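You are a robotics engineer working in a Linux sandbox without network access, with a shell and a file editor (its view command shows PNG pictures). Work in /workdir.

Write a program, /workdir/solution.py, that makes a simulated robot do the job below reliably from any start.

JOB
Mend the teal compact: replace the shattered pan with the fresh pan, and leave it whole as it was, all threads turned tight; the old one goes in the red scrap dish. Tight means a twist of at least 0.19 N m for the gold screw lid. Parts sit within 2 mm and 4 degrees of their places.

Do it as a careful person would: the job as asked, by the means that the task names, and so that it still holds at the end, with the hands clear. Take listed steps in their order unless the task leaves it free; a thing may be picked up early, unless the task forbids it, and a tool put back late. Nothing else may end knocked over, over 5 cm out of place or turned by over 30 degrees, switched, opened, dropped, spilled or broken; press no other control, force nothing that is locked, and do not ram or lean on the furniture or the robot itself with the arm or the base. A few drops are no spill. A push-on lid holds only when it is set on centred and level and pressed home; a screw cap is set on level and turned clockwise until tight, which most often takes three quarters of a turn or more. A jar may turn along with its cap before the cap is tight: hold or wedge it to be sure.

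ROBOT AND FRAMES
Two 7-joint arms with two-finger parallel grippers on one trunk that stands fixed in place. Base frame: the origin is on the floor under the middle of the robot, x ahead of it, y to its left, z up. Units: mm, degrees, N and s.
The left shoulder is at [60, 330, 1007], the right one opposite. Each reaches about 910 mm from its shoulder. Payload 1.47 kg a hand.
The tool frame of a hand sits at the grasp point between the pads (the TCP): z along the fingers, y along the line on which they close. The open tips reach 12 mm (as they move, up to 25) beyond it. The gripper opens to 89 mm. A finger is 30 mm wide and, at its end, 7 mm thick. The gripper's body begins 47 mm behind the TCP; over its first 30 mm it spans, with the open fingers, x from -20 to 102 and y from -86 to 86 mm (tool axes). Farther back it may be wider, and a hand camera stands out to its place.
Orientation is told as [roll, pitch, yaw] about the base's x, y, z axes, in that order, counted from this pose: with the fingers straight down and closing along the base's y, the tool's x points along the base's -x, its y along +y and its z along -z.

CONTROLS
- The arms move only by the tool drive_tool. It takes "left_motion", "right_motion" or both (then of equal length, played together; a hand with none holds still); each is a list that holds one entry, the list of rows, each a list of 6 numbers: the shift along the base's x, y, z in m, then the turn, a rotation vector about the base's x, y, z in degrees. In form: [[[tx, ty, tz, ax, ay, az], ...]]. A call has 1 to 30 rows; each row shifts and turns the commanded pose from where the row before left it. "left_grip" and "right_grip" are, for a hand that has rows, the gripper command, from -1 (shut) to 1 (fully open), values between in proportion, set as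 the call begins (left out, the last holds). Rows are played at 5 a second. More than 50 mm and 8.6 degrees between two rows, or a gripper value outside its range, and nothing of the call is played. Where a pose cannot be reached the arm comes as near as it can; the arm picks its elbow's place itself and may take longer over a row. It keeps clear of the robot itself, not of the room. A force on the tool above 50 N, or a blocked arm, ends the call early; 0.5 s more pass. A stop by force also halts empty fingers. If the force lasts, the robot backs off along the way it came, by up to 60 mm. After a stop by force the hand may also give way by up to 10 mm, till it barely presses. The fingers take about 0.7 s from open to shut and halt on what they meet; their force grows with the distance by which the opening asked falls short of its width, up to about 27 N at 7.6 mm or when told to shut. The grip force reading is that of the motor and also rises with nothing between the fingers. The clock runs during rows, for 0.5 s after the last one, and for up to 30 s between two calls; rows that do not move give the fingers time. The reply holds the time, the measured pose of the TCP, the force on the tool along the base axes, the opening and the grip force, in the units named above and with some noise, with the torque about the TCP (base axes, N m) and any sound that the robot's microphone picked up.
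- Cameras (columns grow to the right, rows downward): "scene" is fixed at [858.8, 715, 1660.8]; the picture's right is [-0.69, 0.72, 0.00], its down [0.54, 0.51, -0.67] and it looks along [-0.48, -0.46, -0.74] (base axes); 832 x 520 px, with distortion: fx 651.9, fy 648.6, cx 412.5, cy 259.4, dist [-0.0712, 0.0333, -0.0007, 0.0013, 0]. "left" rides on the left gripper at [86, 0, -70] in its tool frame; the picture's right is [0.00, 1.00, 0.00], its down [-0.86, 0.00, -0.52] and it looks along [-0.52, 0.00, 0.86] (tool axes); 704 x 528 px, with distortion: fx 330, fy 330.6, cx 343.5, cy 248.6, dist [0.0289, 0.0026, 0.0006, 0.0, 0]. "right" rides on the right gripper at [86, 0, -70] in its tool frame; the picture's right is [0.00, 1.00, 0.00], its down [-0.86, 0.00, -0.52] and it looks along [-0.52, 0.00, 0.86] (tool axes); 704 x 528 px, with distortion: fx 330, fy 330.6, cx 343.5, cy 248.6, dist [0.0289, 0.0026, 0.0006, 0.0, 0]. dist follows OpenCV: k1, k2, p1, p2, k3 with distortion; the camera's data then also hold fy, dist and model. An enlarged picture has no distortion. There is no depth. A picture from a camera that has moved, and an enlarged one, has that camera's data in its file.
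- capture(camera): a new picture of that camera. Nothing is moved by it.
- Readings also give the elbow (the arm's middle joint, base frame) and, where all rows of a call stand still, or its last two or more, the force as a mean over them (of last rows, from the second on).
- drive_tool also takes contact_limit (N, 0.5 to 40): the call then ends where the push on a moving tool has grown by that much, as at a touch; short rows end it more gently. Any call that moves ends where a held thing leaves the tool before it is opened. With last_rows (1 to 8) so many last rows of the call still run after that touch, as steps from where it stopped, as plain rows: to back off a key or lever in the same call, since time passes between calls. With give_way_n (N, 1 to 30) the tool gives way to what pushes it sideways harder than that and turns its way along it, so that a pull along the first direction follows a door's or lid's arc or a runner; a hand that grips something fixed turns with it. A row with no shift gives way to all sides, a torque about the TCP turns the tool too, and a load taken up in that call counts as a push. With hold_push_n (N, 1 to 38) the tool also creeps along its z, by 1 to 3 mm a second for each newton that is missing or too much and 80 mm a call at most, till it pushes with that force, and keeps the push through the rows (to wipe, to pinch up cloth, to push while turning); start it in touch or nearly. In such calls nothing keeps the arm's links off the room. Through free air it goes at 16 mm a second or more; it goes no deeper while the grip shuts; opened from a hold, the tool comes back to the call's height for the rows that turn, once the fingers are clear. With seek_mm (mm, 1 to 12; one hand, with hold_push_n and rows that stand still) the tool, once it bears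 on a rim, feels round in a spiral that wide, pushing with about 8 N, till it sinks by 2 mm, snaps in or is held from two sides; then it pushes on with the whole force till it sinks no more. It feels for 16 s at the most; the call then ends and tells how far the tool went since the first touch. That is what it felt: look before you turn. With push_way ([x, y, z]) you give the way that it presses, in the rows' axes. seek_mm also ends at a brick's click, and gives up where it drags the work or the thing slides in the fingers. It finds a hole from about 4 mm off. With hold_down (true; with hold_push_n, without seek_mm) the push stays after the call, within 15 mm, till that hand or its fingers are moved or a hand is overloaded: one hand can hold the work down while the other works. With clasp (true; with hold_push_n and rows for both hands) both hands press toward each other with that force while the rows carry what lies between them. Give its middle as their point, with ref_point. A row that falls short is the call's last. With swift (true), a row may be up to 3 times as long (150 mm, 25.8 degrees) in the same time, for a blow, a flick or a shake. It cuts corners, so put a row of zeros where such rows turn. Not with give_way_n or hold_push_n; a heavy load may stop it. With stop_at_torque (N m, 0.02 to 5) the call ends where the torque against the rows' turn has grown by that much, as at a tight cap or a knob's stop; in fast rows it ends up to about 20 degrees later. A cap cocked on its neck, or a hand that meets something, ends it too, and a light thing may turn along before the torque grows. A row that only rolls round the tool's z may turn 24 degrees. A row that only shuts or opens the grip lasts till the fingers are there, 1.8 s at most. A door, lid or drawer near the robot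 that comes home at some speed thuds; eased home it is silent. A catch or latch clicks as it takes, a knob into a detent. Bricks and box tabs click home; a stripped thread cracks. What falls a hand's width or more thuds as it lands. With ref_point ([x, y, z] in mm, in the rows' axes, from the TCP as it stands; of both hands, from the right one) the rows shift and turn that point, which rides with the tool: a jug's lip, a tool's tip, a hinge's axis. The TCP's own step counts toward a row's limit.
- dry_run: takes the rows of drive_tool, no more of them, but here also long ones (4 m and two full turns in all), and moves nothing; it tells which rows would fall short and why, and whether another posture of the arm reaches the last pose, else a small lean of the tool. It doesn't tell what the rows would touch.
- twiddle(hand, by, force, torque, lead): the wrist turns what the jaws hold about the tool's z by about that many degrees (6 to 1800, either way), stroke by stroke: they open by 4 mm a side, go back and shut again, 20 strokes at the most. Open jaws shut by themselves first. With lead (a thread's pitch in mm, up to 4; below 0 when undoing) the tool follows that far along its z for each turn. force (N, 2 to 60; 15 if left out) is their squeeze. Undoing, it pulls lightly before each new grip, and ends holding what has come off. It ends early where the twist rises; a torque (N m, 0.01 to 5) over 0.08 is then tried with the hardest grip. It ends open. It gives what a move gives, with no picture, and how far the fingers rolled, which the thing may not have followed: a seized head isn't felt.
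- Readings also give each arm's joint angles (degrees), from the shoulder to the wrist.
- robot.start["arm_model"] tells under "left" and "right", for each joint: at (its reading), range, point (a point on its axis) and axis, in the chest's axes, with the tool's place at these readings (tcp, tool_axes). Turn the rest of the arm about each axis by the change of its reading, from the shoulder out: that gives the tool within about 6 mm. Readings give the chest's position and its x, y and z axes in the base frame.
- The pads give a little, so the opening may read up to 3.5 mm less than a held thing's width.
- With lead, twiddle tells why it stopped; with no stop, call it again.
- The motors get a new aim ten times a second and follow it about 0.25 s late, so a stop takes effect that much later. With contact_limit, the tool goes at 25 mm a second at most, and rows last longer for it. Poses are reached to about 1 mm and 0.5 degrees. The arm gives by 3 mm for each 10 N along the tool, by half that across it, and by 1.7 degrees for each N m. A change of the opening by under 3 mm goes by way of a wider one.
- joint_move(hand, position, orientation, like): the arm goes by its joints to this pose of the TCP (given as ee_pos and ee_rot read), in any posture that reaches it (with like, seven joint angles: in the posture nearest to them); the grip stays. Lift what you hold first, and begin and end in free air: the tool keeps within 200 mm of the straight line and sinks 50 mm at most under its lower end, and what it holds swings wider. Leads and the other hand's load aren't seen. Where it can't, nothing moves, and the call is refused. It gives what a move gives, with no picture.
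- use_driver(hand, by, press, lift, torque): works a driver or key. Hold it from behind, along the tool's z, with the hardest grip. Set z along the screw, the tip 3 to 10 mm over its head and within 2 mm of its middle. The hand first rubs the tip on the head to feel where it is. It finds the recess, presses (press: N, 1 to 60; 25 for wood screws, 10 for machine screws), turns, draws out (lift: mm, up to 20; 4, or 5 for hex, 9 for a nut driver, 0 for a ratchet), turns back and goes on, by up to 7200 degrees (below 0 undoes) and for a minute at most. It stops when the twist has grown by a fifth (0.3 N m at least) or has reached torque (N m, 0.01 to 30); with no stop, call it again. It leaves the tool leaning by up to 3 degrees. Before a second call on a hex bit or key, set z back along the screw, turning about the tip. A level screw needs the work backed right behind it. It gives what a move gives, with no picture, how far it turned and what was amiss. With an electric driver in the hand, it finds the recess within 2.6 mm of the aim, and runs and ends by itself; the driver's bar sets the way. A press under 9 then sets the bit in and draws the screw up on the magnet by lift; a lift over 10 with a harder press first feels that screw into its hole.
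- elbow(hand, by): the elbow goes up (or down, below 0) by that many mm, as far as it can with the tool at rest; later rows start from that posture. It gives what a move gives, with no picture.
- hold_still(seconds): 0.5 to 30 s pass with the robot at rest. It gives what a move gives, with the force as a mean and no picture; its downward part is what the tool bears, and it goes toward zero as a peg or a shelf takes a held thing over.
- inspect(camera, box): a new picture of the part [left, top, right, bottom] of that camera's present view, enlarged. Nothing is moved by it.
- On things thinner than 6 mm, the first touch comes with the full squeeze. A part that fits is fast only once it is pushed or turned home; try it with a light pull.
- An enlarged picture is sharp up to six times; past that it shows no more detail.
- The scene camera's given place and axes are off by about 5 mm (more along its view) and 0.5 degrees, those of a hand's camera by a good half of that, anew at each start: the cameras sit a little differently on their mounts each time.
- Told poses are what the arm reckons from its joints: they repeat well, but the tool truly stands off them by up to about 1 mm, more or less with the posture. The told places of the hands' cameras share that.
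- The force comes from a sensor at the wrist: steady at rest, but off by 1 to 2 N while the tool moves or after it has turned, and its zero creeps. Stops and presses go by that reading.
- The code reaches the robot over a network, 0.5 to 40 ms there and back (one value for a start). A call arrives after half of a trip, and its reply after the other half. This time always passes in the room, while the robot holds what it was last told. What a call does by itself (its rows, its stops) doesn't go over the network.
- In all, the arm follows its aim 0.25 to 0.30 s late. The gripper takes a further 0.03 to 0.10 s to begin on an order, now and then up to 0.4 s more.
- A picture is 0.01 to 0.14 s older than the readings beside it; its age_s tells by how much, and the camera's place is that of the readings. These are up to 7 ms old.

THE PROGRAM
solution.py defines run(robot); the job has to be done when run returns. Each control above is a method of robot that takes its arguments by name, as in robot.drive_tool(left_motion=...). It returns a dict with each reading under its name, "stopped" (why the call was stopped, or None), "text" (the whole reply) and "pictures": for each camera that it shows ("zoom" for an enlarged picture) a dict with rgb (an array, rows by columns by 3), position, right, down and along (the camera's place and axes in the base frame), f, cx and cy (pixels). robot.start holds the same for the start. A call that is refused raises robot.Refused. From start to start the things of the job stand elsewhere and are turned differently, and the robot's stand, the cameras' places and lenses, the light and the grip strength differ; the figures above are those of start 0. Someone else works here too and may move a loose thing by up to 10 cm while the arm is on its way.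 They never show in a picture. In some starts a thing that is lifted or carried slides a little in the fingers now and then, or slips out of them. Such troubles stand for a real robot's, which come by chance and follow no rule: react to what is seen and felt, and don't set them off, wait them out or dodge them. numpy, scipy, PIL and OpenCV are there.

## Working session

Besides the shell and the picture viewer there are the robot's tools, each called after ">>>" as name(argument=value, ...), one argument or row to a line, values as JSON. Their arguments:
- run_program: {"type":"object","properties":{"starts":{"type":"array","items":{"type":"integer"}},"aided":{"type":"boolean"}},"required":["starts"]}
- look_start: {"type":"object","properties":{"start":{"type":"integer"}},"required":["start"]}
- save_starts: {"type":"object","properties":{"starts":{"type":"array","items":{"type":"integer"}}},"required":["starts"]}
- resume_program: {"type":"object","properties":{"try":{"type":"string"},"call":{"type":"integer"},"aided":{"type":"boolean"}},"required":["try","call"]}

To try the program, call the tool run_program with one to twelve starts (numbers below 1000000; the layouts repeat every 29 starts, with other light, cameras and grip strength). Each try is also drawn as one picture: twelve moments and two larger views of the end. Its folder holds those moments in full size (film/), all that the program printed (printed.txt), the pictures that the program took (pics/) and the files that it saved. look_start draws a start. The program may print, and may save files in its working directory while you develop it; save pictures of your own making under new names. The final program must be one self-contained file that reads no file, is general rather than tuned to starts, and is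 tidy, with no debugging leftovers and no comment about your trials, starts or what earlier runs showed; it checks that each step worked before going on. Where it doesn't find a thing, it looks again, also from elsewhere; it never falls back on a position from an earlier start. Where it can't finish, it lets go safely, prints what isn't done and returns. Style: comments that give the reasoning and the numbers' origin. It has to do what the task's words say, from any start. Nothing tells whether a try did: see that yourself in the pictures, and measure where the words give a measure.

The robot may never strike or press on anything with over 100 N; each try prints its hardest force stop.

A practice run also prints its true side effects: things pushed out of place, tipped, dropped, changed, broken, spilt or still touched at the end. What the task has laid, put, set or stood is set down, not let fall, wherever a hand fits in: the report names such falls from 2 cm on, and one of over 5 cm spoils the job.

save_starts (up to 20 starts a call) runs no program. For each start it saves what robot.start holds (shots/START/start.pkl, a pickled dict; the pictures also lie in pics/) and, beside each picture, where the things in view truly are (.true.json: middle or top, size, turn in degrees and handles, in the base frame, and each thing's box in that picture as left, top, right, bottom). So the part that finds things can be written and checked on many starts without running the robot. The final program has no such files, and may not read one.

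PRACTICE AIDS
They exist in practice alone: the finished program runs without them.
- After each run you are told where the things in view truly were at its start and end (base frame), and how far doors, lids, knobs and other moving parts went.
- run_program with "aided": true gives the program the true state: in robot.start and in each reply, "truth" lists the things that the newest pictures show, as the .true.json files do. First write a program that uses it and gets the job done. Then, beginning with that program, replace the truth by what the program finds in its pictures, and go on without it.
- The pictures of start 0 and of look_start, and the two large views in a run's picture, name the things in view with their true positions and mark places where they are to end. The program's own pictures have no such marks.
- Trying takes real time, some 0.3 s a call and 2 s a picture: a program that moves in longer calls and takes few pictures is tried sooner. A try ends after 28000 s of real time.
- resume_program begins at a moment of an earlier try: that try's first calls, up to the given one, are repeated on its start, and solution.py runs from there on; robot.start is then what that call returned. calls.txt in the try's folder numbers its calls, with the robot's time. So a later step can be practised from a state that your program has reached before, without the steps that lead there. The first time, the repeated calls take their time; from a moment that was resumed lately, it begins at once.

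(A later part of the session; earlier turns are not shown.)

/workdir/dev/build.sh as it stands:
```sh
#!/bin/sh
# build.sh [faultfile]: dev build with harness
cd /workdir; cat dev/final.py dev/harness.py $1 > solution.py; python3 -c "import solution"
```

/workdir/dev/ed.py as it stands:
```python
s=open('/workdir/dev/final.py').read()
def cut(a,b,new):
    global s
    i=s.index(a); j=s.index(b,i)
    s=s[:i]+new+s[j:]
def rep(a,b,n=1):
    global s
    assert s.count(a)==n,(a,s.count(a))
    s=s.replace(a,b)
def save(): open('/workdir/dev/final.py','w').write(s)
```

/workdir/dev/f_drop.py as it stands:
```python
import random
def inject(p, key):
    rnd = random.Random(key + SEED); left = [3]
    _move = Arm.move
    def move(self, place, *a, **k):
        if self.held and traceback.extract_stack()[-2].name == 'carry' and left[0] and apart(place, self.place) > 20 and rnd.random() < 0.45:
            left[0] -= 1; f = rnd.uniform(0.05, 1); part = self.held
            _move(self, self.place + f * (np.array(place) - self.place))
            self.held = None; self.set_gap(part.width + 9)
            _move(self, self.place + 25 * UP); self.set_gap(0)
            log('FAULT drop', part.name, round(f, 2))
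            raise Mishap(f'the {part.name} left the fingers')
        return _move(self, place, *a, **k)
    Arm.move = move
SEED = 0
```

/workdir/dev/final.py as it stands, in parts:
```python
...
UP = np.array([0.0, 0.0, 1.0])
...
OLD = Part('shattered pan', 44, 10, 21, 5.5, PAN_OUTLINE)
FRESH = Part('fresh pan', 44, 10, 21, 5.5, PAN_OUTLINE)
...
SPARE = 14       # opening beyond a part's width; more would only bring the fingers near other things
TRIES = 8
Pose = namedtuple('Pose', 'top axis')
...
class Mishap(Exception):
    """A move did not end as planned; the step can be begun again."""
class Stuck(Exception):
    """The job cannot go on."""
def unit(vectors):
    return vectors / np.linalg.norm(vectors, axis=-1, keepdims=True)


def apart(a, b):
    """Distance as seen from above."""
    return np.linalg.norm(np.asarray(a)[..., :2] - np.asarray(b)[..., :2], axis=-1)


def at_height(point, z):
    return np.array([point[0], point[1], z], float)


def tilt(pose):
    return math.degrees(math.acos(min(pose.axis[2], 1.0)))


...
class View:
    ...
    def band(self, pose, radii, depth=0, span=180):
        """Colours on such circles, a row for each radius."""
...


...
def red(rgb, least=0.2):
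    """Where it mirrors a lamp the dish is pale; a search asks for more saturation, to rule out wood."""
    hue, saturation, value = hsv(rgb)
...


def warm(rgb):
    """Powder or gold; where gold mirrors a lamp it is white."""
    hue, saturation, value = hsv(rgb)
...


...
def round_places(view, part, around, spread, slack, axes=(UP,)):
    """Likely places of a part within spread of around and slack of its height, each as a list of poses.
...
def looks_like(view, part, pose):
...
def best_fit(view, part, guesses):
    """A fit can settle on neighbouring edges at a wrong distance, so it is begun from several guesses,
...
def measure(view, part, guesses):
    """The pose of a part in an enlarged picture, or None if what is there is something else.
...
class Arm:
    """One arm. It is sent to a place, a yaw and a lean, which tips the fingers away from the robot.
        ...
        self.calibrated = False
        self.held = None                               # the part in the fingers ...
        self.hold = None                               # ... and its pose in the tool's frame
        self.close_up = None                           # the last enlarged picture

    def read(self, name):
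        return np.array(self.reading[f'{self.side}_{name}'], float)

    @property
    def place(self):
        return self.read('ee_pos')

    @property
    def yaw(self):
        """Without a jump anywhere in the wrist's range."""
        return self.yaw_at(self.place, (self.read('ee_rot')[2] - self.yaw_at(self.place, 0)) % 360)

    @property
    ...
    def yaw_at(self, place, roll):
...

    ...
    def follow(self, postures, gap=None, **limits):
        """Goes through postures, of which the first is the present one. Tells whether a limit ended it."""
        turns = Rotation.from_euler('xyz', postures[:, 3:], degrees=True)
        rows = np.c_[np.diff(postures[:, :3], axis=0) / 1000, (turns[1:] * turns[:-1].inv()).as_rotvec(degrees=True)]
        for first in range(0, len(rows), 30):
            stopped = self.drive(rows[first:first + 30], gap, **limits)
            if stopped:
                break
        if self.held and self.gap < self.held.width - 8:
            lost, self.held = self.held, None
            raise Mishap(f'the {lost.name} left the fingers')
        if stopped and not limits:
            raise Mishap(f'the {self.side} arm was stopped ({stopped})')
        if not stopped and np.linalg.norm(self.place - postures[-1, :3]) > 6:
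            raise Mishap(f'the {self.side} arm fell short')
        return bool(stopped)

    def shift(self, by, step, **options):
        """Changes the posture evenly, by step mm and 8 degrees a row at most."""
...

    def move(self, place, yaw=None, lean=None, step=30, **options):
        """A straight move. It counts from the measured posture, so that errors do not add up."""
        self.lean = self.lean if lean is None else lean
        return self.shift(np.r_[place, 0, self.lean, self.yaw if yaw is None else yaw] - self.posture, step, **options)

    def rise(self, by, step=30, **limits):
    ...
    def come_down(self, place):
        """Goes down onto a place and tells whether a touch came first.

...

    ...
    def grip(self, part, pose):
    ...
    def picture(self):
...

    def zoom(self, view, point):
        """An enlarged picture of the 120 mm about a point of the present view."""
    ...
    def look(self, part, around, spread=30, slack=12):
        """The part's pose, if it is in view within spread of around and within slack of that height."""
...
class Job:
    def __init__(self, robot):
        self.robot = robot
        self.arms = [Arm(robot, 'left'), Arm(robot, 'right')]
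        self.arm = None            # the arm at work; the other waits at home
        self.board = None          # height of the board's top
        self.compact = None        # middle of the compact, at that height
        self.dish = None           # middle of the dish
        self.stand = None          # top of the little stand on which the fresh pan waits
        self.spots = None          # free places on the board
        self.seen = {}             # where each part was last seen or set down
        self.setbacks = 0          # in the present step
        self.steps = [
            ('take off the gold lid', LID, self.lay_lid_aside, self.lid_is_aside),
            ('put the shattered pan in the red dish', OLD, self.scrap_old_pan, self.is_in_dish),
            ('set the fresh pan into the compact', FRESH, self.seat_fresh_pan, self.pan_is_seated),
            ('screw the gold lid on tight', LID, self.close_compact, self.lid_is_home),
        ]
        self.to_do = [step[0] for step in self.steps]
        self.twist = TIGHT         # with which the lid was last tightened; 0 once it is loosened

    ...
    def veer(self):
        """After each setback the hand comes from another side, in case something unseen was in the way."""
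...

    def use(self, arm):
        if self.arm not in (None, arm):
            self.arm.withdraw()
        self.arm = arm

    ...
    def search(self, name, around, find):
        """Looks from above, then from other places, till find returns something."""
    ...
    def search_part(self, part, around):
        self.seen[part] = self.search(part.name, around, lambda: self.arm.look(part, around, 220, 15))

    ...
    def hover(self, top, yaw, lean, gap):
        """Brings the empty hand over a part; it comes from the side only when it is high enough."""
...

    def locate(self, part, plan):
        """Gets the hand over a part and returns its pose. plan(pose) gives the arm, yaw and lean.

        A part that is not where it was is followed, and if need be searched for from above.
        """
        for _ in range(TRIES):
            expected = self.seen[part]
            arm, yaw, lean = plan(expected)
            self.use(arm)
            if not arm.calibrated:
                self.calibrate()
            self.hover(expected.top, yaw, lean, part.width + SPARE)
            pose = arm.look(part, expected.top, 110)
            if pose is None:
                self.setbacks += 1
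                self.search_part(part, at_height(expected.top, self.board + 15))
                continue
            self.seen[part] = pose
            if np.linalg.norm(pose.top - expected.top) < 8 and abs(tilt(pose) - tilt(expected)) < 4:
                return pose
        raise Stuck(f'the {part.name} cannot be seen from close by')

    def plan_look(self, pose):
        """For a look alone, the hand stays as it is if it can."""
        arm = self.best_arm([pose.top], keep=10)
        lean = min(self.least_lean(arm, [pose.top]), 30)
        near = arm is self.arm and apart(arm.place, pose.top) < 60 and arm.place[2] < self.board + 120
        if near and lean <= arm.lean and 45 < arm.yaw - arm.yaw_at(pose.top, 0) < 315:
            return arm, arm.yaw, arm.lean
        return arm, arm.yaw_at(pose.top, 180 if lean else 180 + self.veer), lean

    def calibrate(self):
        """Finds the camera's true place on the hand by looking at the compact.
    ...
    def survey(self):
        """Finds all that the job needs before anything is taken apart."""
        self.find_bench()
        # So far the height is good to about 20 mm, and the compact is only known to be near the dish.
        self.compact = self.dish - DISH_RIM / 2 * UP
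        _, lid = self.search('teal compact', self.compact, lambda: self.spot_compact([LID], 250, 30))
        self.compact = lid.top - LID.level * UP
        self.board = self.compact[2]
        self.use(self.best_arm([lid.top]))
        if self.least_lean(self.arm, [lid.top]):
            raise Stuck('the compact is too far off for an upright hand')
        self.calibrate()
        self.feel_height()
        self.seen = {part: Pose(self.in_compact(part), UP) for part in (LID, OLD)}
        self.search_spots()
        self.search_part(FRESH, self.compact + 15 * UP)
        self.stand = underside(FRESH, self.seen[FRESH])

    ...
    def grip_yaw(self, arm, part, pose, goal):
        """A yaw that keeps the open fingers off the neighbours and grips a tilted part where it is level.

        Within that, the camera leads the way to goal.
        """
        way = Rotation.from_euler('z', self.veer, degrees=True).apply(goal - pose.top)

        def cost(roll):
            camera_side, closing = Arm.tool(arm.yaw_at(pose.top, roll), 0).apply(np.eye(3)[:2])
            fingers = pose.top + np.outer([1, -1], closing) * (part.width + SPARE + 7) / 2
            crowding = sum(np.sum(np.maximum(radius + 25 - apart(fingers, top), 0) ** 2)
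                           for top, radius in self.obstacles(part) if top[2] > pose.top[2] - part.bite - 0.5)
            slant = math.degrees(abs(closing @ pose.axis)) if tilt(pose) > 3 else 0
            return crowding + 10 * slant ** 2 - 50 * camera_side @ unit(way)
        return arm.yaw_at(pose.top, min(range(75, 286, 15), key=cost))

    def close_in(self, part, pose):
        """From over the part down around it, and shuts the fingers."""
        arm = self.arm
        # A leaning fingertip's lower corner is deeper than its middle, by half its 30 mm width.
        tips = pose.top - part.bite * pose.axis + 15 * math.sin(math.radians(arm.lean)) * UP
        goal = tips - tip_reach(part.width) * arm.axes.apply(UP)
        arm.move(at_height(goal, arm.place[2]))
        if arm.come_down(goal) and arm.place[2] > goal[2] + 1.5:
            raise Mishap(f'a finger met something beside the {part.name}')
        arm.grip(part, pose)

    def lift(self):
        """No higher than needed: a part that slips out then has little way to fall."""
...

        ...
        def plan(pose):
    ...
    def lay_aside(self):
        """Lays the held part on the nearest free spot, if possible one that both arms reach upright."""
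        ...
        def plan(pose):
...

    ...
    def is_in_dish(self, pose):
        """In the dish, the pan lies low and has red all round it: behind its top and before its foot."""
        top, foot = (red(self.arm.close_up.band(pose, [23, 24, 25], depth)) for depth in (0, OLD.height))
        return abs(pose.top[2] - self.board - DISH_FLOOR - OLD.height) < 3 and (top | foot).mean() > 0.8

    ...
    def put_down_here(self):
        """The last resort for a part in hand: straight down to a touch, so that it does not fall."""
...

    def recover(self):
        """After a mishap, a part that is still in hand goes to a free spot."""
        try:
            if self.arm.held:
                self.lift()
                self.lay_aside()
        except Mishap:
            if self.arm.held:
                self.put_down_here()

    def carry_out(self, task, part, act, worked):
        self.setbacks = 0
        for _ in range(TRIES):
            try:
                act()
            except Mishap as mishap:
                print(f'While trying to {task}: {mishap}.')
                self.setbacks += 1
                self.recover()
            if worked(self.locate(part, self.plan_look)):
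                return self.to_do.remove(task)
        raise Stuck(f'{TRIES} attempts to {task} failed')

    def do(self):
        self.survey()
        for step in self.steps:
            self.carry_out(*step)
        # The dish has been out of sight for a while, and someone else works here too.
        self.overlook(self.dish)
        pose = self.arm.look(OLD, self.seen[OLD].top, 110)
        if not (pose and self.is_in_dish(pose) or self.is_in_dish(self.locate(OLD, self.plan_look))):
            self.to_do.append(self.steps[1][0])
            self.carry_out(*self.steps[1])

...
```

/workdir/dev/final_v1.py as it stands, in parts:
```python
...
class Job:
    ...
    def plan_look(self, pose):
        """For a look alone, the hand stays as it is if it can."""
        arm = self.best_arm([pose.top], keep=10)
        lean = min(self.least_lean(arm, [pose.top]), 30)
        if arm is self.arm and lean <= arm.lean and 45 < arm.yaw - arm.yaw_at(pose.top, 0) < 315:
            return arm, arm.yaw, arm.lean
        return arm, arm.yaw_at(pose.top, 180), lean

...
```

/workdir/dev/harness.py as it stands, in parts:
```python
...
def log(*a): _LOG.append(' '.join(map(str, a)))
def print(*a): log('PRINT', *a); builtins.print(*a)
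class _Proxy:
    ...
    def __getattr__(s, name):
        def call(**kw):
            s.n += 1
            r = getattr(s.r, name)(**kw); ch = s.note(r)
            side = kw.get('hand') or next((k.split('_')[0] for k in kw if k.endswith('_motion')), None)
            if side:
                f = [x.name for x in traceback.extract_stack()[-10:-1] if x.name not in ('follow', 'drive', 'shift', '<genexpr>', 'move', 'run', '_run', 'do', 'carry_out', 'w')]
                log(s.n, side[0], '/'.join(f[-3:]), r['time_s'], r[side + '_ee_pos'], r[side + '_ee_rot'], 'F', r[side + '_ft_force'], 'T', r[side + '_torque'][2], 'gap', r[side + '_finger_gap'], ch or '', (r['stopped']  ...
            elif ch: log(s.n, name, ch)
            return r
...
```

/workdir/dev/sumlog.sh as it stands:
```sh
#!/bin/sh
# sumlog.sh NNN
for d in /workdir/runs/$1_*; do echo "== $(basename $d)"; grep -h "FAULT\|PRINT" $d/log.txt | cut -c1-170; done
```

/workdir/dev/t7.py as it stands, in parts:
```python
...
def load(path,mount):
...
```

View /tmp/m.png

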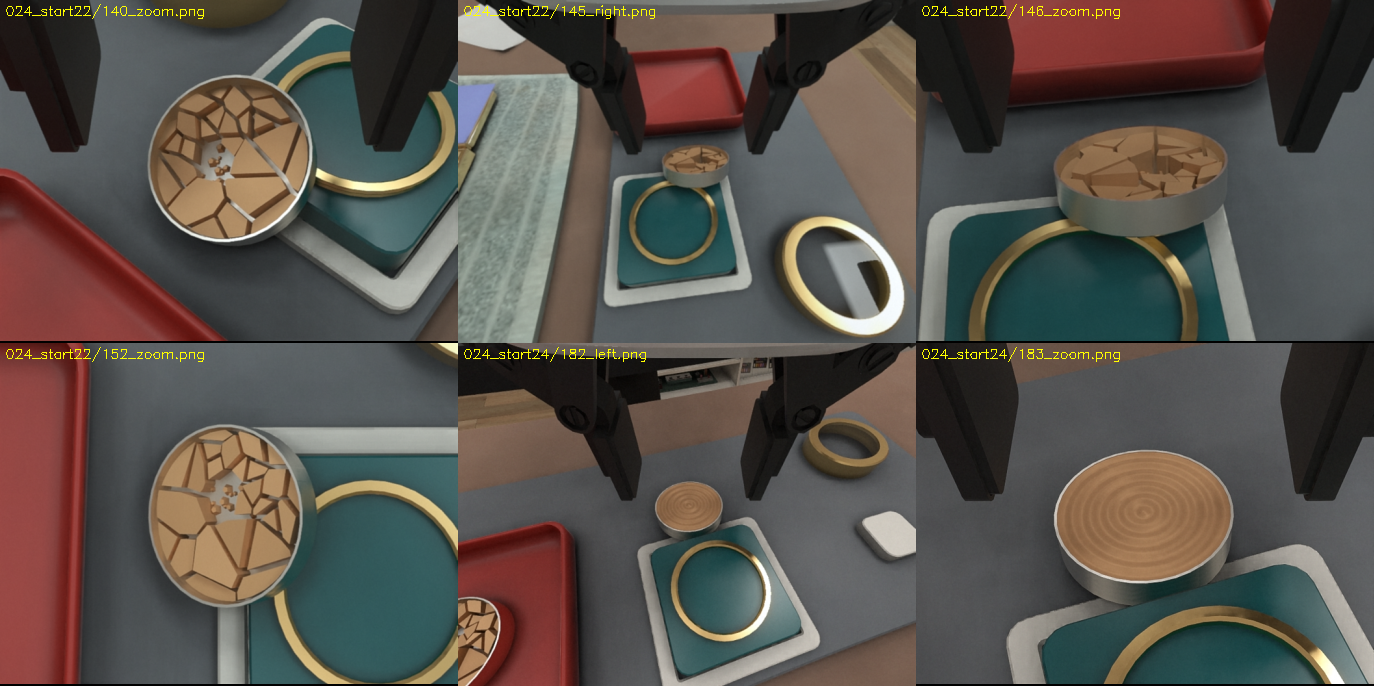

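```bash
cd /workdir/dev && grep -m1 -o "mount \[.*\]" <(grep "LOOK r shattered" ../runs/024_start22/log.txt) && cat > t13.py <<'EOF'
from t7 import *
import re
L=open('/workdir/runs/024_start22/log.txt').read()
M=np.array(re.findall(r'LOOK r shattered.*mount \[(.*?)\]',L)[-1].split(),float)
P='/workdir/runs/024_start22/pics/'
Z=load(P+'140_zoom.png',M); t=np.array([610.6,-89.4,786.9])
p=measure(Z,OLD,[Pose(t,UP)]); print(p)
for w,z in (('145_right','146_zoom'),('154_right','155_zoom')):
    W=load(P+w+'.png',M); Z=load(P+z+'.png',M)
    g=round_places(W,OLD,p.top,110,12,[p.axis]); print([(x[0].top-p.top) for x in g])
    q,f=best_fit(Z,OLD,g[0]); print(q,f.top-p.top,tilt(f),looks_like(Z,OLD,f))
    q,f=best_fit(Z,OLD,[p]); print(q,f.top-p.top,tilt(f),looks_like(Z,OLD,f))
    inside=Z.band(f,range(6,19)); light=inside.sum(2); print(warm(inside).mean(),np.abs(light-np.roll(light,2,axis=1)).mean()/light.mean())
EOF
OMP_NUM_THREADS=1 python3 t13.py
```

```text
mount [ 1.2  1.5 -2.9]
Pose(top=array([610.7, -89.2, 786.9]), axis=array([ 0. , -0.5,  0.9]))
[array([0., 0., 0.]), array([-36.6,  77.9,  33.4]), array([ 74.8, -32.7, -26. ])]
0.4277649256421924 [-0.2  0.4  0.7] 27.12386960056236 True
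0.43091725541560344 [-0.2  0.3  0.6] 27.109492237002584 True
1.0 0.073948026
[array([0. , 0.9, 0.5]), array([-37.6,  77.9,  33.4]), array([ 88.6, -71.7, -46.6])]
0.4224356346817171 [-0.1  0.6  0.8] 27.185575834916126 True
0.4242204414906027 [-0.1  0.4  0.5] 27.107016094399043 True
1.0 0.07502575
```

```bash
cd /workdir/dev && python3 - <<'EOF'
from ed import *
cut("    @property\n    def veer(self):","    def use(self, arm):","")
cut("    def locate(self, part, plan):","    def plan_look",'''    def locate(self, part, plan):
        """Gets the hand over a part and returns its pose. plan(pose) gives the arm, yaw and lean.

        A part that is not where it was is followed, and if need be searched for from above.
        """
        from_above = None
        for _ in range(TRIES):
            expected = self.seen[part]
            arm, yaw, lean = plan(expected)
            self.use(arm)
            if not arm.calibrated:
                self.calibrate()
            self.hover(expected.top, yaw, lean, part.width + SPARE)
            # Glare or a steep tilt can spoil the close view; one just taken from above is good to 1.5 mm.
            pose = arm.look(part, expected.top, 110) or from_above
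            if pose is None:
                self.seen[part] = from_above = self.search_part(part, at_height(expected.top, self.board + 15))
                continue
            self.seen[part], from_above = pose, None
            if np.linalg.norm(pose.top - expected.top) < 8 and abs(tilt(pose) - tilt(expected)) < 4:
                return pose
        raise Stuck(f'the {part.name} gives no steady place')

''')
rep("        self.seen[part] = self.search(part.name, around,","        return self.search(part.name, around,")
rep("        self.search_part(FRESH, self.compact + 15 * UP)","        self.seen[FRESH] = self.search_part(FRESH, self.compact + 15 * UP)")
rep("180 if lean else 180 + self.veer), lean","180), lean")
rep('''        Within that, the camera leads the way to goal.
        """
        way = Rotation.from_euler('z', self.veer, degrees=True).apply(goal - pose.top)

''','''        Within that, the camera leads the way to goal. After a grip that failed it veers, since
        something unseen may be in the way.
        """
''')
rep("50 * camera_side @ unit(way)\n        return arm.yaw_at(pose.top, min(range(75, 286, 15), key=cost))",
    "50 * camera_side @ unit(goal - pose.top)\n        roll = min(range(75, 286, 15), key=cost) + (0, 20, -20, 45, -45)[self.failed_grips % 5]\n        return arm.yaw_at(pose.top, np.clip(roll, 55, 305))")
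rep('''        if arm.come_down(goal) and arm.place[2] > goal[2] + 1.5:
            raise Mishap(f'a finger met something beside the {part.name}')
        arm.grip(part, pose)
''','''        self.failed_grips += 1                         # unless it gets to the end
        if arm.come_down(goal) and arm.place[2] > goal[2] + 1.5:
            raise Mishap(f'a finger met something beside the {part.name}')
        arm.grip(part, pose)
        self.failed_grips = 0
''')
rep("        self.setbacks = 0          # in the present step\n","        self.failed_grips = 0      # in a row\n")
cut("        self.setbacks = 0\n        for _ in range(TRIES):","        raise Stuck(f'{TRIES} attempts",'''        for attempt in range(TRIES):
            try:
                if not (attempt and worked(self.locate(part, self.plan_look))):
                    act()
            except Mishap as mishap:
                pass
''')
cut("    def carry_out(self","    def do(self):",'''    def succeeds(self, task, action):
        """Runs an action. After a mishap, a part that is still in hand goes to a free spot."""
        try:
            return action()
        except Mishap as mishap:
            print(f'While trying to {task}: {mishap}.')
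        with suppress(Mishap):
            if self.arm.held:
                self.lift()
                self.lay_aside()
        if self.arm.held:
            self.put_down_here()
        return False

    def carry_out(self, task, part, act, worked):
        """Whatever the attempt felt like, a look decides whether it worked."""
        for _ in range(TRIES):
            self.succeeds(task, act)
            if self.succeeds(task, lambda: worked(self.locate(part, self.plan_look))):
                return self.to_do.remove(task)
        raise Stuck(f'{TRIES} attempts to {task} failed')

''')
cut("    def recover(self):","    def succeeds(self","")
rep("self.succeeds(","self.attempt(",2); rep("def succeeds(","def attempt(")
rep('''        if not stopped and np.linalg.norm(self.place - postures[-1, :3]) > 6:
            raise Mishap(f'the {self.side} arm fell short')
''','')
rep('''        return self.shift(np.r_[place, 0, self.lean, self.yaw if yaw is None else yaw] - self.posture, step, **options)
''','''        goal = np.r_[place, 0, self.lean, self.yaw if yaw is None else yaw]
        touched = self.shift(goal - self.posture, step, **options)
        if not touched and np.linalg.norm(self.place - place) > 8:
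            raise Mishap(f'the {self.side} arm fell short')
        return touched
''')
rep('''        top, foot = (red(self.arm.close_up.band(pose, [23, 24, 25], depth)) for depth in (0, OLD.height))
''','''        view = self.arm.zoom(self.arm.picture(), pose.top)
        top, foot = (red(view.band(pose, [23, 24, 25], depth)) for depth in (0, OLD.height))
''')
save()
EOF
sed -n '/    def put_down_here/,$p' final.py; grep -n "setbacks\|veer\|close_up" final.py
```

```text
    def put_down_here(self):
        """The last resort for a part in hand: straight down to a touch, so that it does not fall."""
        with suppress(Mishap):
            self.arm.feel_down(self.board)
        self.let_go()

    def attempt(self, task, action):
        """Runs an action. After a mishap, a part that is still in hand goes to a free spot."""
        try:
            return action()
        except Mishap as mishap:
            print(f'While trying to {task}: {mishap}.')
        with suppress(Mishap):
            if self.arm.held:
                self.lift()
                self.lay_aside()
        if self.arm.held:
            self.put_down_here()
        return False

    def carry_out(self, task, part, act, worked):
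        """Whatever the attempt felt like, a look decides whether it worked."""
        for _ in range(TRIES):
            self.attempt(task, act)
            if self.attempt(task, lambda: worked(self.locate(part, self.plan_look))):
                return self.to_do.remove(task)
        raise Stuck(f'{TRIES} attempts to {task} failed')

    def do(self):
        self.survey()
        for step in self.steps:
            self.carry_out(*step)
        # The dish has been out of sight for a while, and someone else works here too.
        self.overlook(self.dish)
        pose = self.arm.look(OLD, self.seen[OLD].top, 110)
        if not (pose and self.is_in_dish(pose) or self.is_in_dish(self.locate(OLD, self.plan_look))):
            self.to_do.append(self.steps[1][0])
            self.carry_out(*self.steps[1])

    def stand_back(self):
        """Leaves nothing in the fingers and takes the hand away."""
        if self.arm:
            if self.arm.held:
                self.put_down_here()
            self.arm.withdraw()


def run(robot):
    job = Job(robot)
    try:
        job.do()
    except (Stuck, Mishap, robot.Refused) as trouble:
        print(f'Stopped: {trouble}. Not done: {"; ".join(job.to_do)}.')
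    try:
        job.stand_back()
    except (Mishap, robot.Refused) as trouble:
        print(f'Not done: taking the hand clear ({trouble}).')
330:        self.close_up = None                           # the last enlarged picture
488:        self.close_up = View(reply['pictures']['zoom'], self.axes.apply(self.mount))
489:        return self.close_up
563:            if pose and teal(self.arm.close_up.band(pose, [30, 33, 36], part.level - BODY, 90)).mean() > 0.2:
715:        Within that, the camera leads the way to goal. After a grip that failed it veers, since
```

```bash
cd /workdir && sed -i "s/'do', 'carry_out', 'w')/'do', 'carry_out', 'attempt', '<lambda>', 'w')/" dev/harness.py && sh dev/build.sh dev/f_drop.py
```

```text
(no output)
```

>>> run_program(
  starts=[22,24],
  aided=true,
)

```text
start 22: the program ran to its end; ended at 271 s after 229 calls; force stops 0; side effects: none; picture: runs/025_start22/film.png
truly, at the start (base frame, mm): fresh pan middle [628.0, 65.0, 780.0], turned -90.0 degrees; gold screw lid middle [628.0, -50.0, 786.0], turned -90.0 degrees; shattered pan middle [628.0, -50.0, 784.0], turned -90.0 degrees; scrap dish top [616.0, -175.0, 772.0], turned -90.0 degrees; red scrap dish middle [616.0, -175.0, 776.0], turned -90.0 degrees; small work board middle [588.0, -50.0, 767.0], turned -90.0 degrees; teal compact middle [628.0, -50.0, 775.0], turned -90.0 degrees; sticky note middle [816.0, -166.0, 773.0], its own corners [[778.0, -131.0, 774.0], [781.0, -204.0, 772.0], [854.0, -201.0, 772.0], [851.0, -127.0, 774.0]], 100% lying open; paper towel middle [823.0, -355.0, 761.0], its own corners [[802.0, -277.0, 764.0], [747.0, -383.0, 760.0], [845.0, -433.0, 760.0], [899.0, -327.0, 761.0]], 100% lying open; peach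 highlighter pan middle [792.0, -96.0, 771.0], turned -87.0 degrees; palette lid middle [841.0, -158.0, 770.0], turned to 180.0 degrees (shut 0.0, open 180.0)
truly, at the end (base frame, mm): fresh pan middle [628.0, -51.0, 784.0], turned -90.0 degrees; gold screw lid middle [628.0, -50.0, 786.0], turned 110.0 degrees; shattered pan middle [617.0, -177.0, 777.0], turned -90.0 degrees; scrap dish top [616.0, -175.0, 772.0], turned -90.0 degrees; red scrap dish middle [616.0, -175.0, 776.0], turned -90.0 degrees; small work board middle [588.0, -50.0, 767.0], turned -90.0 degrees; teal compact middle [628.0, -50.0, 775.0], turned -91.0 degrees
truly, parts that move: palette lid turns from 0 (shut) to 180 (open) degrees: 180 at the start, 180 to 180 on the way, 180 at the end
While trying to take off the gold lid: the gold lid left the fingers.
While trying to put the shattered pan in the red dish: the shattered pan left the fingers.
While trying to put the shattered pan in the red dish: the shattered pan left the fingers.

start 24: the program ran to its end; ended at 298 s after 264 calls; force stops 0; side effects: none; picture: runs/025_start24/film.png
truly, at the start (base frame, mm): fresh pan middle [628.0, 115.0, 780.0], turned -90.0 degrees; gold screw lid middle [628.0, 0.0, 786.0], turned -90.0 degrees; shattered pan middle [628.0, 0.0, 784.0], turned -90.0 degrees; scrap dish top [616.0, -125.0, 772.0], turned -90.0 degrees; small work board middle [588.0, 0.0, 767.0], turned -90.0 degrees; teal compact middle [628.0, 0.0, 775.0], turned -90.0 degrees; red scrap dish middle [616.0, -125.0, 776.0], turned -90.0 degrees
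truly, at the end (base frame, mm): fresh pan middle [628.0, 0.0, 784.0], turned -86.0 degrees; gold screw lid middle [628.0, 0.0, 786.0], turned 133.0 degrees; shattered pan middle [615.0, -126.0, 777.0], turned -89.0 degrees; scrap dish top [616.0, -125.0, 772.0], turned -90.0 degrees; red scrap dish middle [616.0, -125.0, 776.0], turned -90.0 degrees; small work board middle [588.0, 0.0, 767.0], turned -90.0 degrees
truly, parts that move: palette lid turns from 0 (shut) to 180 (open) degrees: 180 at the start, 180 to 180 on the way, 180 at the end
While trying to set the fresh pan into the compact: the fresh pan left the fingers.
While trying to set the fresh pan into the compact: the fresh pan left the fingers.
While trying to set the fresh pan into the compact: the fresh pan left the fingers.
```

```bash
cd /workdir && cat > dev/f_misc.py <<'EOF'
import random
def inject(p, key):
    rnd = random.Random(key + SEED); done = set()
    def once(k):
        if k in done: return False
        done.add(k); return True
    def off(lo, hi):
        a = rnd.uniform(0, 6.28); return rnd.uniform(lo, hi) * np.array([math.cos(a), math.sin(a), 0])
    _set = Job.set_down
    def set_down(self, place, *a, **k):
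        if apart(place, self.compact) < 2 and once(('set', self.arm.held.name)):
            o = off(2.2, 5); place = place + o; log('FAULT offset', self.arm.held.name, o)
        return _set(self, place, *a, **k)
    Job.set_down = set_down
    _turn = Arm.turn
    def turn(self, by, *a, **k):
        if k.get('stop_at_torque', 0) > 0.3 and by > 0 and rnd.random() < 0.4 and once('short'):
            by = by * 0.2; log('FAULT short stroke')
        return _turn(self, by, *a, **k)
    Arm.turn = turn
    _pick = Job.pick_up
    def pick_up(self, part, *a):
        if part is not OLD and once(('wrong', part.name)):
            o = off(40, 100); self.seen[part] = Pose(self.seen[part].top + o, UP); log('FAULT wrong place', part.name, o)
        return _pick(self, part, *a)
    Job.pick_up = pick_up
    _stop = Job.stop_short_of
    _scrap = Job.search_dish
    def search_dish(self):
        _scrap(self)
        if rnd.random() < 0.5 and once('dish'):
            o = off(30, 70); self.dish = self.dish + o; log('FAULT wrong dish', o)
    Job.search_dish = search_dish
SEED = 0
EOF
sh dev/build.sh dev/f_misc.py
```

```text
(no output)
```

>>> run_program(
  starts=[0,1,2,9,10,11],
  aided=true,
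)

```text
start 0: the program ran to its end; ended at 278 s after 230 calls; force stops 0; side effects: none; picture: runs/026_start0/film.png
truly, at the start (base frame, mm): fresh pan middle [678.0, 215.0, 780.0], turned -90.0 degrees; gold screw lid middle [678.0, 100.0, 786.0], turned -90.0 degrees; shattered pan middle [678.0, 100.0, 784.0], turned -90.0 degrees; scrap dish top [666.0, -25.0, 772.0], turned -90.0 degrees; red scrap dish middle [666.0, -25.0, 776.0], turned -90.0 degrees; small work board middle [638.0, 100.0, 767.0], turned -90.0 degrees; teal compact middle [678.0, 100.0, 775.0], turned -90.0 degrees
truly, at the end (base frame, mm): fresh pan middle [678.0, 98.0, 784.0], turned -105.0 degrees; gold screw lid middle [678.0, 98.0, 786.0], turned 148.0 degrees; shattered pan middle [667.0, -24.0, 777.0], turned -90.0 degrees; scrap dish top [665.0, -27.0, 772.0], turned -90.0 degrees; small work board middle [638.0, 98.0, 767.0], turned -90.0 degrees; teal compact middle [678.0, 98.0, 775.0], turned -91.0 degrees
truly, parts that move: palette lid turns from 0 (shut) to 180 (open) degrees: 180 at the start, 180 to 180 on the way, 180 at the end
While trying to take off the gold lid: the lid is still on its thread.
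While trying to set the fresh pan into the compact: the fresh pan did not come to rest at the expected height.

start 1: the program ran to its end; ended at 276 s after 225 calls; force stops 0; side effects: none; picture: runs/026_start1/film.png
truly, at the start (base frame, mm): fresh pan middle [678.0, 65.0, 780.0], turned -90.0 degrees; gold screw lid middle [678.0, -50.0, 786.0], turned -90.0 degrees; shattered pan middle [678.0, -50.0, 784.0], turned -90.0 degrees; scrap dish top [666.0, -175.0, 772.0], turned -90.0 degrees; red scrap dish middle [666.0, -175.0, 776.0], turned -90.0 degrees; small work board middle [638.0, -50.0, 767.0], turned -90.0 degrees; teal compact middle [678.0, -50.0, 775.0], turned -90.0 degrees
truly, at the end (base frame, mm): fresh pan middle [678.0, -50.0, 784.0], turned -133.0 degrees; gold screw lid middle [678.0, -50.0, 786.0], turned 94.0 degrees; shattered pan middle [667.0, -176.0, 777.0], turned -90.0 degrees; scrap dish top [666.0, -175.0, 772.0], turned -90.0 degrees; red scrap dish middle [666.0, -175.0, 776.0], turned -90.0 degrees; small work board middle [638.0, -50.0, 767.0], turned -90.0 degrees; teal compact middle [678.0, -50.0, 775.0], turned -91.0 degrees
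truly, parts that move: palette lid turns from 0 (shut) to 180 (open) degrees: 180 at the start, 180 to 180 on the way, 180 at the end
While trying to set the fresh pan into the compact: the fresh pan did not come to rest at the expected height.

start 2: the program ran to its end; ended at 296 s after 253 calls; force stops 0; side effects: none; picture: runs/026_start2/film.png
truly, at the start (base frame, mm): fresh pan middle [628.0, 65.0, 780.0], turned -90.0 degrees; gold screw lid middle [628.0, -50.0, 786.0], turned -90.0 degrees; shattered pan middle [628.0, -50.0, 784.0], turned -90.0 degrees; scrap dish top [616.0, -175.0, 772.0], turned -90.0 degrees; red scrap dish middle [616.0, -175.0, 776.0], turned -90.0 degrees; small work board middle [588.0, -50.0, 767.0], turned -90.0 degrees; teal compact middle [628.0, -50.0, 775.0], turned -90.0 degrees
truly, at the end (base frame, mm): fresh pan middle [629.0, -51.0, 784.0], turned -126.0 degrees; gold screw lid middle [629.0, -50.0, 786.0], turned 72.0 degrees; shattered pan middle [616.0, -175.0, 777.0], turned -88.0 degrees; scrap dish top [617.0, -175.0, 772.0], turned -90.0 degrees; red scrap dish middle [617.0, -175.0, 776.0], turned -90.0 degrees; small work board middle [589.0, -50.0, 767.0], turned -90.0 degrees; teal compact middle [629.0, -50.0, 775.0], turned -91.0 degrees
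truly, parts that move: palette lid turns from 0 (shut) to 180 (open) degrees: 180 at the start, 180 to 180 on the way, 180 at the end
While trying to take off the gold lid: the lid is still on its thread.
While trying to put the shattered pan in the red dish: the shattered pan left the fingers.
While trying to set the fresh pan into the compact: the fresh pan did not come to rest at the expected height.

start 9: the program ran to its end; ended at 308 s after 264 calls; force stops 0; side effects: none; picture: runs/026_start9/film.png
truly, at the start (base frame, mm): fresh pan middle [628.0, 165.0, 780.0], turned -90.0 degrees; gold screw lid middle [628.0, 50.0, 786.0], turned -90.0 degrees; shattered pan middle [628.0, 50.0, 784.0], turned -90.0 degrees; scrap dish top [616.0, -75.0, 772.0], turned -90.0 degrees; red scrap dish middle [616.0, -75.0, 776.0], turned -90.0 degrees; small work board middle [588.0, 50.0, 767.0], turned -90.0 degrees; teal compact middle [628.0, 50.0, 775.0], turned -90.0 degrees
truly, at the end (base frame, mm): fresh pan middle [629.0, 49.0, 784.0], turned -91.0 degrees; gold screw lid middle [629.0, 49.0, 786.0], turned -38.0 degrees; shattered pan middle [618.0, -77.0, 777.0], turned -90.0 degrees; scrap dish top [617.0, -76.0, 772.0], turned -90.0 degrees; red scrap dish middle [617.0, -76.0, 776.0], turned -90.0 degrees; small work board middle [589.0, 49.0, 767.0], turned -90.0 degrees; teal compact middle [629.0, 49.0, 775.0], turned -91.0 degrees
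truly, parts that move: palette lid turns from 0 (shut) to 180 (open) degrees: 180 at the start, 180 to 180 on the way, 180 at the end
While trying to take off the gold lid: the lid is still on its thread.
While trying to put the shattered pan in the red dish: the dish is not where it was.
While trying to set the fresh pan into the compact: the fresh pan did not come to rest at the expected height.

start 10: the program ran to its end; ended at 296 s after 274 calls; force stops 0; side effects: none; picture: runs/026_start10/film.png
truly, at the start (base frame, mm): fresh pan middle [628.0, 115.0, 780.0], turned -90.0 degrees; gold screw lid middle [628.0, 0.0, 786.0], turned -90.0 degrees; shattered pan middle [628.0, 0.0, 784.0], turned -90.0 degrees; scrap dish top [616.0, -125.0, 772.0], turned -90.0 degrees; red scrap dish middle [616.0, -125.0, 776.0], turned -90.0 degrees; small work board middle [588.0, 0.0, 767.0], turned -90.0 degrees; teal compact middle [628.0, 0.0, 775.0], turned -90.0 degrees
truly, at the end (base frame, mm): fresh pan middle [629.0, -1.0, 784.0], turned -93.0 degrees; gold screw lid middle [628.0, -1.0, 786.0], turned -145.0 degrees; shattered pan middle [618.0, -126.0, 777.0], turned -89.0 degrees; scrap dish top [616.0, -126.0, 772.0], turned -90.0 degrees; red scrap dish middle [616.0, -126.0, 776.0], turned -90.0 degrees; small work board middle [588.0, -1.0, 767.0], turned -90.0 degrees
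truly, parts that move: palette lid turns from 0 (shut) to 180 (open) degrees: 180 at the start, 180 to 180 on the way, 180 at the end
While trying to set the fresh pan into the compact: the fresh pan did not come to rest at the expected height.
While trying to set the fresh pan into the compact: a finger met something beside the fresh pan.
While trying to set the fresh pan into the compact: the fingers did not close on the fresh pan (opening 0 mm).
While trying to screw the gold lid on tight: the gold lid did not come to rest at the expected height.

start 11: the program ran to its end; ended at 283 s after 240 calls; force stops 0; side effects: none; picture: runs/026_start11/film.png
truly, at the start (base frame, mm): fresh pan middle [678.0, 115.0, 780.0], turned -90.0 degrees; gold screw lid middle [678.0, 0.0, 786.0], turned -90.0 degrees; shattered pan middle [678.0, 0.0, 784.0], turned -90.0 degrees; scrap dish top [666.0, -125.0, 772.0], turned -90.0 degrees; red scrap dish middle [666.0, -125.0, 776.0], turned -90.0 degrees; small work board middle [638.0, 0.0, 767.0], turned -90.0 degrees; teal compact middle [678.0, 0.0, 775.0], turned -90.0 degrees
truly, at the end (base frame, mm): fresh pan middle [678.0, 0.0, 784.0], turned -116.0 degrees; gold screw lid middle [678.0, 0.0, 786.0], turned -104.0 degrees; shattered pan middle [667.0, -124.0, 777.0], turned -89.0 degrees; scrap dish top [666.0, -125.0, 772.0], turned -90.0 degrees; red scrap dish middle [666.0, -125.0, 776.0], turned -90.0 degrees
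truly, parts that move: palette lid turns from 0 (shut) to 180 (open) degrees: 180 at the start, 180 to 180 on the way, 180 at the end
While trying to put the shattered pan in the red dish: the dish is not where it was.
While trying to set the fresh pan into the compact: the fresh pan did not come to rest at the expected height.
```

```bash
cd /workdir; dev/sumlog.sh 026 | grep -v PRINT | tr '\n' ';' | sed 's/FAULT //g; s/==/\n==/g' | cut -c1-420; echo; n=$(grep -n "did not come to rest" runs/026_start10/log.txt | head -1 | cut -d: -f1); tail -n +$((n-6)) runs/026_start10/log.txt | head -62 | sed 's/stopped in row.*/STOP/; s/ mount.*//; s/ T [-0-9.]*//' | grep -v "capture\|inspect" | cut -c1-190
```

```text
== 026_start0;short stroke;wrong place fresh pan [-68.6 -62.2   0. ];offset fresh pan [ 1.9 -1.7  0. ];wrong place gold lid [-41.8  63.7   0. ];offset gold lid [ 2.6 -2.7  0. ];
== 026_start1;wrong place fresh pan [76.3 42.7  0. ];offset fresh pan [2.5 2.  0. ];wrong place gold lid [-34.7  26.5   0. ];offset gold lid [ 3.4 -1.   0. ];
== 026_start10;wrong place fresh pan [45.1 -6.7  0. ];offset fresh pan [-1.4 -3.   0. ];wrong place gold lid [-18.3 -49.9   0. ];offset gold lid [ 2.  -4.5  0. ];
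== 026_start11;wrong dish [  4.5 -50.1   0. ];wrong place fresh pan [51.8 16.4  0. ];offset fresh pan [1.8 4.  0. ];wrong place gold lid [18.3 80.7  0. ];offset gold lid [-4.3 -2.3  0. ];
== 026_start2;short stroke;wrong dish [-62.6   4.7   0. ];wrong place fresh pan [-22.9 -48.3   0. ];offset fresh pan [ 0.7 -4.2  0. ];wrong place gold lid [-36.5  44.3   0. ];offset gold lid [-4.6 -0.8  0. ];
== 026_start9;short stroke;wrong dish [-2.8 39.4  0. ];wrong place fresh pan [ 34.3 -36.6   0. ];offset fresh pan [1.1 2.5 0. ];wrong place gold lid [-30.3 -41.7   0. ];offset gold lid [-1.4  2.9  0. ];

114 l set_down/set_down/carry 132.1 [625.0, -4.8, 821.5] [-0.1, 0.2, 84.1] F [-0.1, -0.1, -0.2] gap 43.8 ['fresh [625.0, -4.0, 797.0] y-89.0 t1'] 
  LOOK l fresh pan [624.2  -5.6 802.5] tilt 1.0 err [-0.8 -1.6  0.5] q [0.65, 0.44]
117 l set_down/set_down/come_down 134.8 [626.1, -4.2, 817.5] [0.2, -0.1, 84.1] F [-0.1, 0.0, -0.4] gap 43.8 ['fresh [626.0, -3.0, 793.0] y-89.0 t1'] 
118 l set_down/set_down/come_down 135.8 [626.7, -4.1, 811.9] [-0.2, 0.3, 84.1] F [0.1, 0.0, -0.2] gap 43.8 ['fresh [627.0, -3.0, 788.0] y-89.0 t1'] 
119 l set_down/feel_down/rise 136.7 [626.6, -4.2, 811.4] [-0.2, 0.3, 84.1] F [0.1, -0.1, 0.1] gap 43.8 ['fresh [626.0, -3.0, 787.0] y-89.0 t1'] STOP
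120 l set_down/feel_down/rise 138.0 [626.5, -4.1, 810.9] [-0.1, 0.2, 84.1] F [0.0, 0.2, -0.2] gap 43.8 ['fresh [627.0, -3.0, 786.0] y-89.0 t2'] STOP
PRINT While trying to set the fresh pan into the compact: the fresh pan did not come to rest at the expected height.
121 l lift/rise 139.0 [626.5, -4.2, 822.8] [-0.1, 0.3, 84.1] F [-0.3, 0.0, -0.7] gap 43.8 ['fresh [626.0, -4.0, 798.0] y-89.0 t2'] 
122 l lay_aside/stop_short_of/carry 140.3 [555.5, 21.8, 823.1] [0.1, -0.1, 84.1] F [0.2, 0.2, -0.2] gap 43.8 ['fresh [556.0, 23.0, 799.0] y-89.0 t2'] 
124 l set_down/set_down/carry 141.5 [551.0, -37.9, 823.0] [0.1, -0.1, 84.1] F [0.0, 0.4, -0.5] gap 43.8 ['fresh [551.0, -37.0, 798.0] y-89.0 t2'] 
  LOOK l fresh pan [549.6 -38.5 803.6] tilt 1.6 err [-1.4 -1.5  0.6] q [0.66, 0.66]
127 l set_down/set_down/come_down 144.7 [550.8, -37.1, 806.1] [0.1, -0.1, 84.1] F [-0.2, -0.3, 0.0] gap 43.8 ['fresh [551.0, -36.0, 782.0] y-89.0 t2'] 
128 l set_down/set_down/come_down 145.7 [551.0, -37.3, 801.3] [-0.3, 0.2, 84.1] F [0.0, 0.2, -0.5] gap 43.8 ['fresh [551.0, -37.0, 777.0] y-89.0 t2'] 
129 l set_down/feel_down/rise 147.3 [551.4, -37.6, 798.2] [-0.3, 0.2, 84.1] F [0.2, -0.2, 0.1] gap 43.8 ['fresh [551.0, -37.0, 774.0] y-89.0 t2'] STOP
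130 l let_go/release/set_gap 148.2 [551.4, -37.6, 798.2] [-0.3, 0.2, 84.1] F [0.1, -0.1, 0.0] gap 57.7 ['fresh [552.0, -37.0, 773.0] y-89.0 t0'] 
131 l lay_aside/let_go/rise 149.0 [551.0, -37.2, 822.5] [-0.3, 0.2, 84.1] F [0.2, 0.0, 0.0] gap 57.7  
132 l locate/hover 149.8 [549.5, -38.5, 823.5] [0.1, -0.1, 84.1] F [-0.1, -0.1, 0.0] gap 57.7  
  LOOK l fresh pan [550.3 -38.7 778.6] tilt 0.1 err [-1.7 -1.7  0.6] q [0.88]
135 l pick_up/locate/hover 153.3 [551.0, -38.6, 823.8] [0.1, -0.1, 173.1] F [0.1, 0.0, 0.1] gap 57.7  
  LOOK l fresh pan [551.2 -38.1 778.3] tilt 0.2 err [-0.8 -1.1  0.3] q [0.88]
138 l pick_up/pick_up/close_in 154.7 [551.5, -37.9, 823.5] [0.1, -0.1, 173.0] F [0.0, 0.0, -0.1] gap 57.7  
139 l pick_up/close_in/come_down 157.2 [551.4, -37.8, 802.8] [-0.3, 0.2, 173.0] F [0.0, 0.3, 0.0] gap 57.7  STOP
PRINT While trying to set the fresh pan into the compact: a finger met something beside the fresh pan.
140 l locate/hover/rise 157.9 [551.1, -37.6, 823.5] [-0.3, 0.2, 173.0] F [0.2, 0.2, 0.0] gap 57.7  
141 l locate/hover 158.7 [550.4, -38.4, 823.8] [0.1, -0.1, 173.0] F [0.1, 0.0, -0.2] gap 57.7  
  LOOK l fresh pan [551.1 -38.1 778.3] tilt 0.2 err [-0.9 -1.1  0.3] q [0.88]
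144 l pick_up/locate/hover 160.4 [552.8, -37.7, 823.2] [0.1, -0.1, -166.7] F [0.1, 0.3, 0.1] gap 57.7  
  LOOK l fresh pan [551.1 -37.9 778.4] tilt 0.2 err [-0.9 -0.9  0.4] q [0.89]
147 l pick_up/pick_up/close_in 161.8 [550.5, -38.1, 823.3] [-0.2, 0.4, -166.8] F [0.0, 0.1, -0.1] gap 57.7  
148 l pick_up/close_in/come_down 164.0 [550.7, -37.9, 801.1] [0.0, -0.1, -166.9] F [0.1, 0.1, 0.2] gap 57.7  
149 l pick_up/close_in/come_down 165.2 [551.5, -38.4, 797.6] [0.1, -0.1, -166.9] F [0.3, 0.0, 0.3] gap 57.7  STOP
150 l close_in/grip/set_gap 166.8 [552.8, -38.1, 802.2] [0.1, 0.2, -166.8] F [-0.9, 2.5, 8.2] gap 0.0 ['fresh [554.0, -41.0, 773.0] y-90.0 t0'] 
151 l close_in/grip/set_gap 168.6 [553.3, -37.9, 802.1] [0.1, 0.1, -166.8] F [0.2, 0.1, -0.3] gap 58.1  
PRINT While trying to set the fresh pan into the compact: the fingers did not close on the fresh pan (opening 0 mm).
152 l locate/hover/rise 169.3 [551.3, -38.7, 818.5] [0.1, 0.1, -166.8] F [-0.2, 0.2, -0.2] gap 58.1  
153 l locate/hover 170.1 [551.0, -37.5, 824.1] [0.1, 0.1, -166.8] F [-0.1, 0.1, -0.2] gap 58.1  
  LOOK l fresh pan [553.3 -41.8 778.3] tilt 0.1 err [-0.7 -0.8  0.3] q [0.89]
156 l pick_up/locate/hover 172.4 [553.6, -41.2, 822.8] [0.0, -0.1, 153.1] F [-0.1, 0.4, 0.0] gap 58.1  
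  LOOK l fresh pan [553.2 -42.4 778.7] tilt 0.1 err [-0.8 -1.4  0.7] q [0.88]
159 l pick_up/pick_up/close_in 173.8 [553.4, -42.2, 822.9] [0.0, -0.1, 153.0] F [0.0, 0.4, -0.2] gap 58.1  
160 l pick_up/close_in/come_down 176.0 [553.4, -42.4, 802.6] [0.0, -0.1, 153.1] F [0.0, -0.2, 0.2] gap 58.1  
161 l pick_up/close_in/come_down 177.0 [553.1, -42.7, 796.2] [0.0, -0.1, 153.0] F [0.0, 0.4, 0.1] gap 58.1  
162 l close_in/grip/set_gap 178.5 [553.2, -42.7, 796.3] [0.0, 0.0, 153.1] F [0.0, 0.4, 0.0] gap 43.0 ['fresh [553.0, -42.0, 773.0] y-90.0 t0'] 
163 l pick_up/lift/rise 180.1 [552.5, -42.6, 821.4] [0.0, 0.0, 153.1] F [0.0, 0.2, -0.3] gap 43.0 ['fresh [552.0, -42.0, 798.0] y-90.0 t0'] 
164 l sight_compact/stop_short_of/carry 181.2 [573.1, 25.2, 821.3] [0.0, 0.0, 153.0] F [-0.2, 0.2, -0.2] gap 43.0 ['fresh [573.0, 25.0, 798.0] y-90.0 t0'] 
  LOOK l empty compact [627.9  -1.4 781.4] tilt 0.4 err [-0.1 -1.4 -0.6] q [0.8]
167 l set_down/set_down/carry 182.8 [628.3, -2.4, 820.7] [0.0, -0.1, 153.0] F [0.2, 0.0, -0.3] gap 43.0 ['fresh [628.0, -2.0, 797.0] y-90.0 t0'] 
  LOOK l fresh pan [628.   -3.1 802.8] tilt 0.3 err [-1.  -1.1 -0.2] q [0.73]
170 l set_down/set_down/come_down 184.2 [628.4, -0.1, 815.7] [0.0, -0.1, 153.1] F [0.1, 0.0, -0.2] gap 43.0 ['fresh [628.0, 0.0, 792.0] y-90.0 t0'] 
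171 l set_down/set_down/come_down 185.1 [627.8, -1.1, 810.4] [0.0, -0.1, 153.1] F [0.0, 0.1, -0.2] gap 43.0 ['fresh [628.0, -1.0, 787.0] y-90.0 t0'] 
172 l set_down/feel_down/rise 186.7 [628.5, -0.7, 807.3] [0.0, 0.0, 153.1] F [0.3, -0.2, 0.2] gap 43.0 ['fresh [628.0, 0.0, 784.0] y-90.0 t0'] STOP
173 l let_go/release/set_gap 187.6 [628.4, -0.8, 807.3] [0.0, 0.0, 153.1] F [0.1, -0.2, -0.1] gap 57.0  
174 l seat_fresh_pan/let_go/rise 188.5 [628.5, -0.9, 832.6] [0.2, 0.4, 153.1] F [0.1, 0.0, 0.3] gap 57.7  
175 l locate/hover 189.3 [627.5, -1.7, 829.8] [0.0, -0.2, 153.1] F [0.1, -0.3, 0.1] gap 57.7  
  LOOK l fresh pan [627.7  -1.7 789.6] tilt 0.2 err [-0.3 -1.7  0.6] q [0.87]
FAULT wrong place gold lid [-18.3 -49.9   0. ]
178 l pick_up/locate/hover 191.2 [531.1, -2.1, 823.8] [0.0, 0.0, 174.6] F [0.1, -0.3, -0.1] gap 71.8  
  LOOK l gold lid [548.9  46.2 781.8] tilt 0.2 err [-1.1 -0.8 -0.2] q [0.83]
181 l pick_up/locate/hover 193.2 [549.2, 45.7, 823.3] [-0.1, 0.1, 149.8] F [0.0, -0.5, -0.1] gap 71.0  
```

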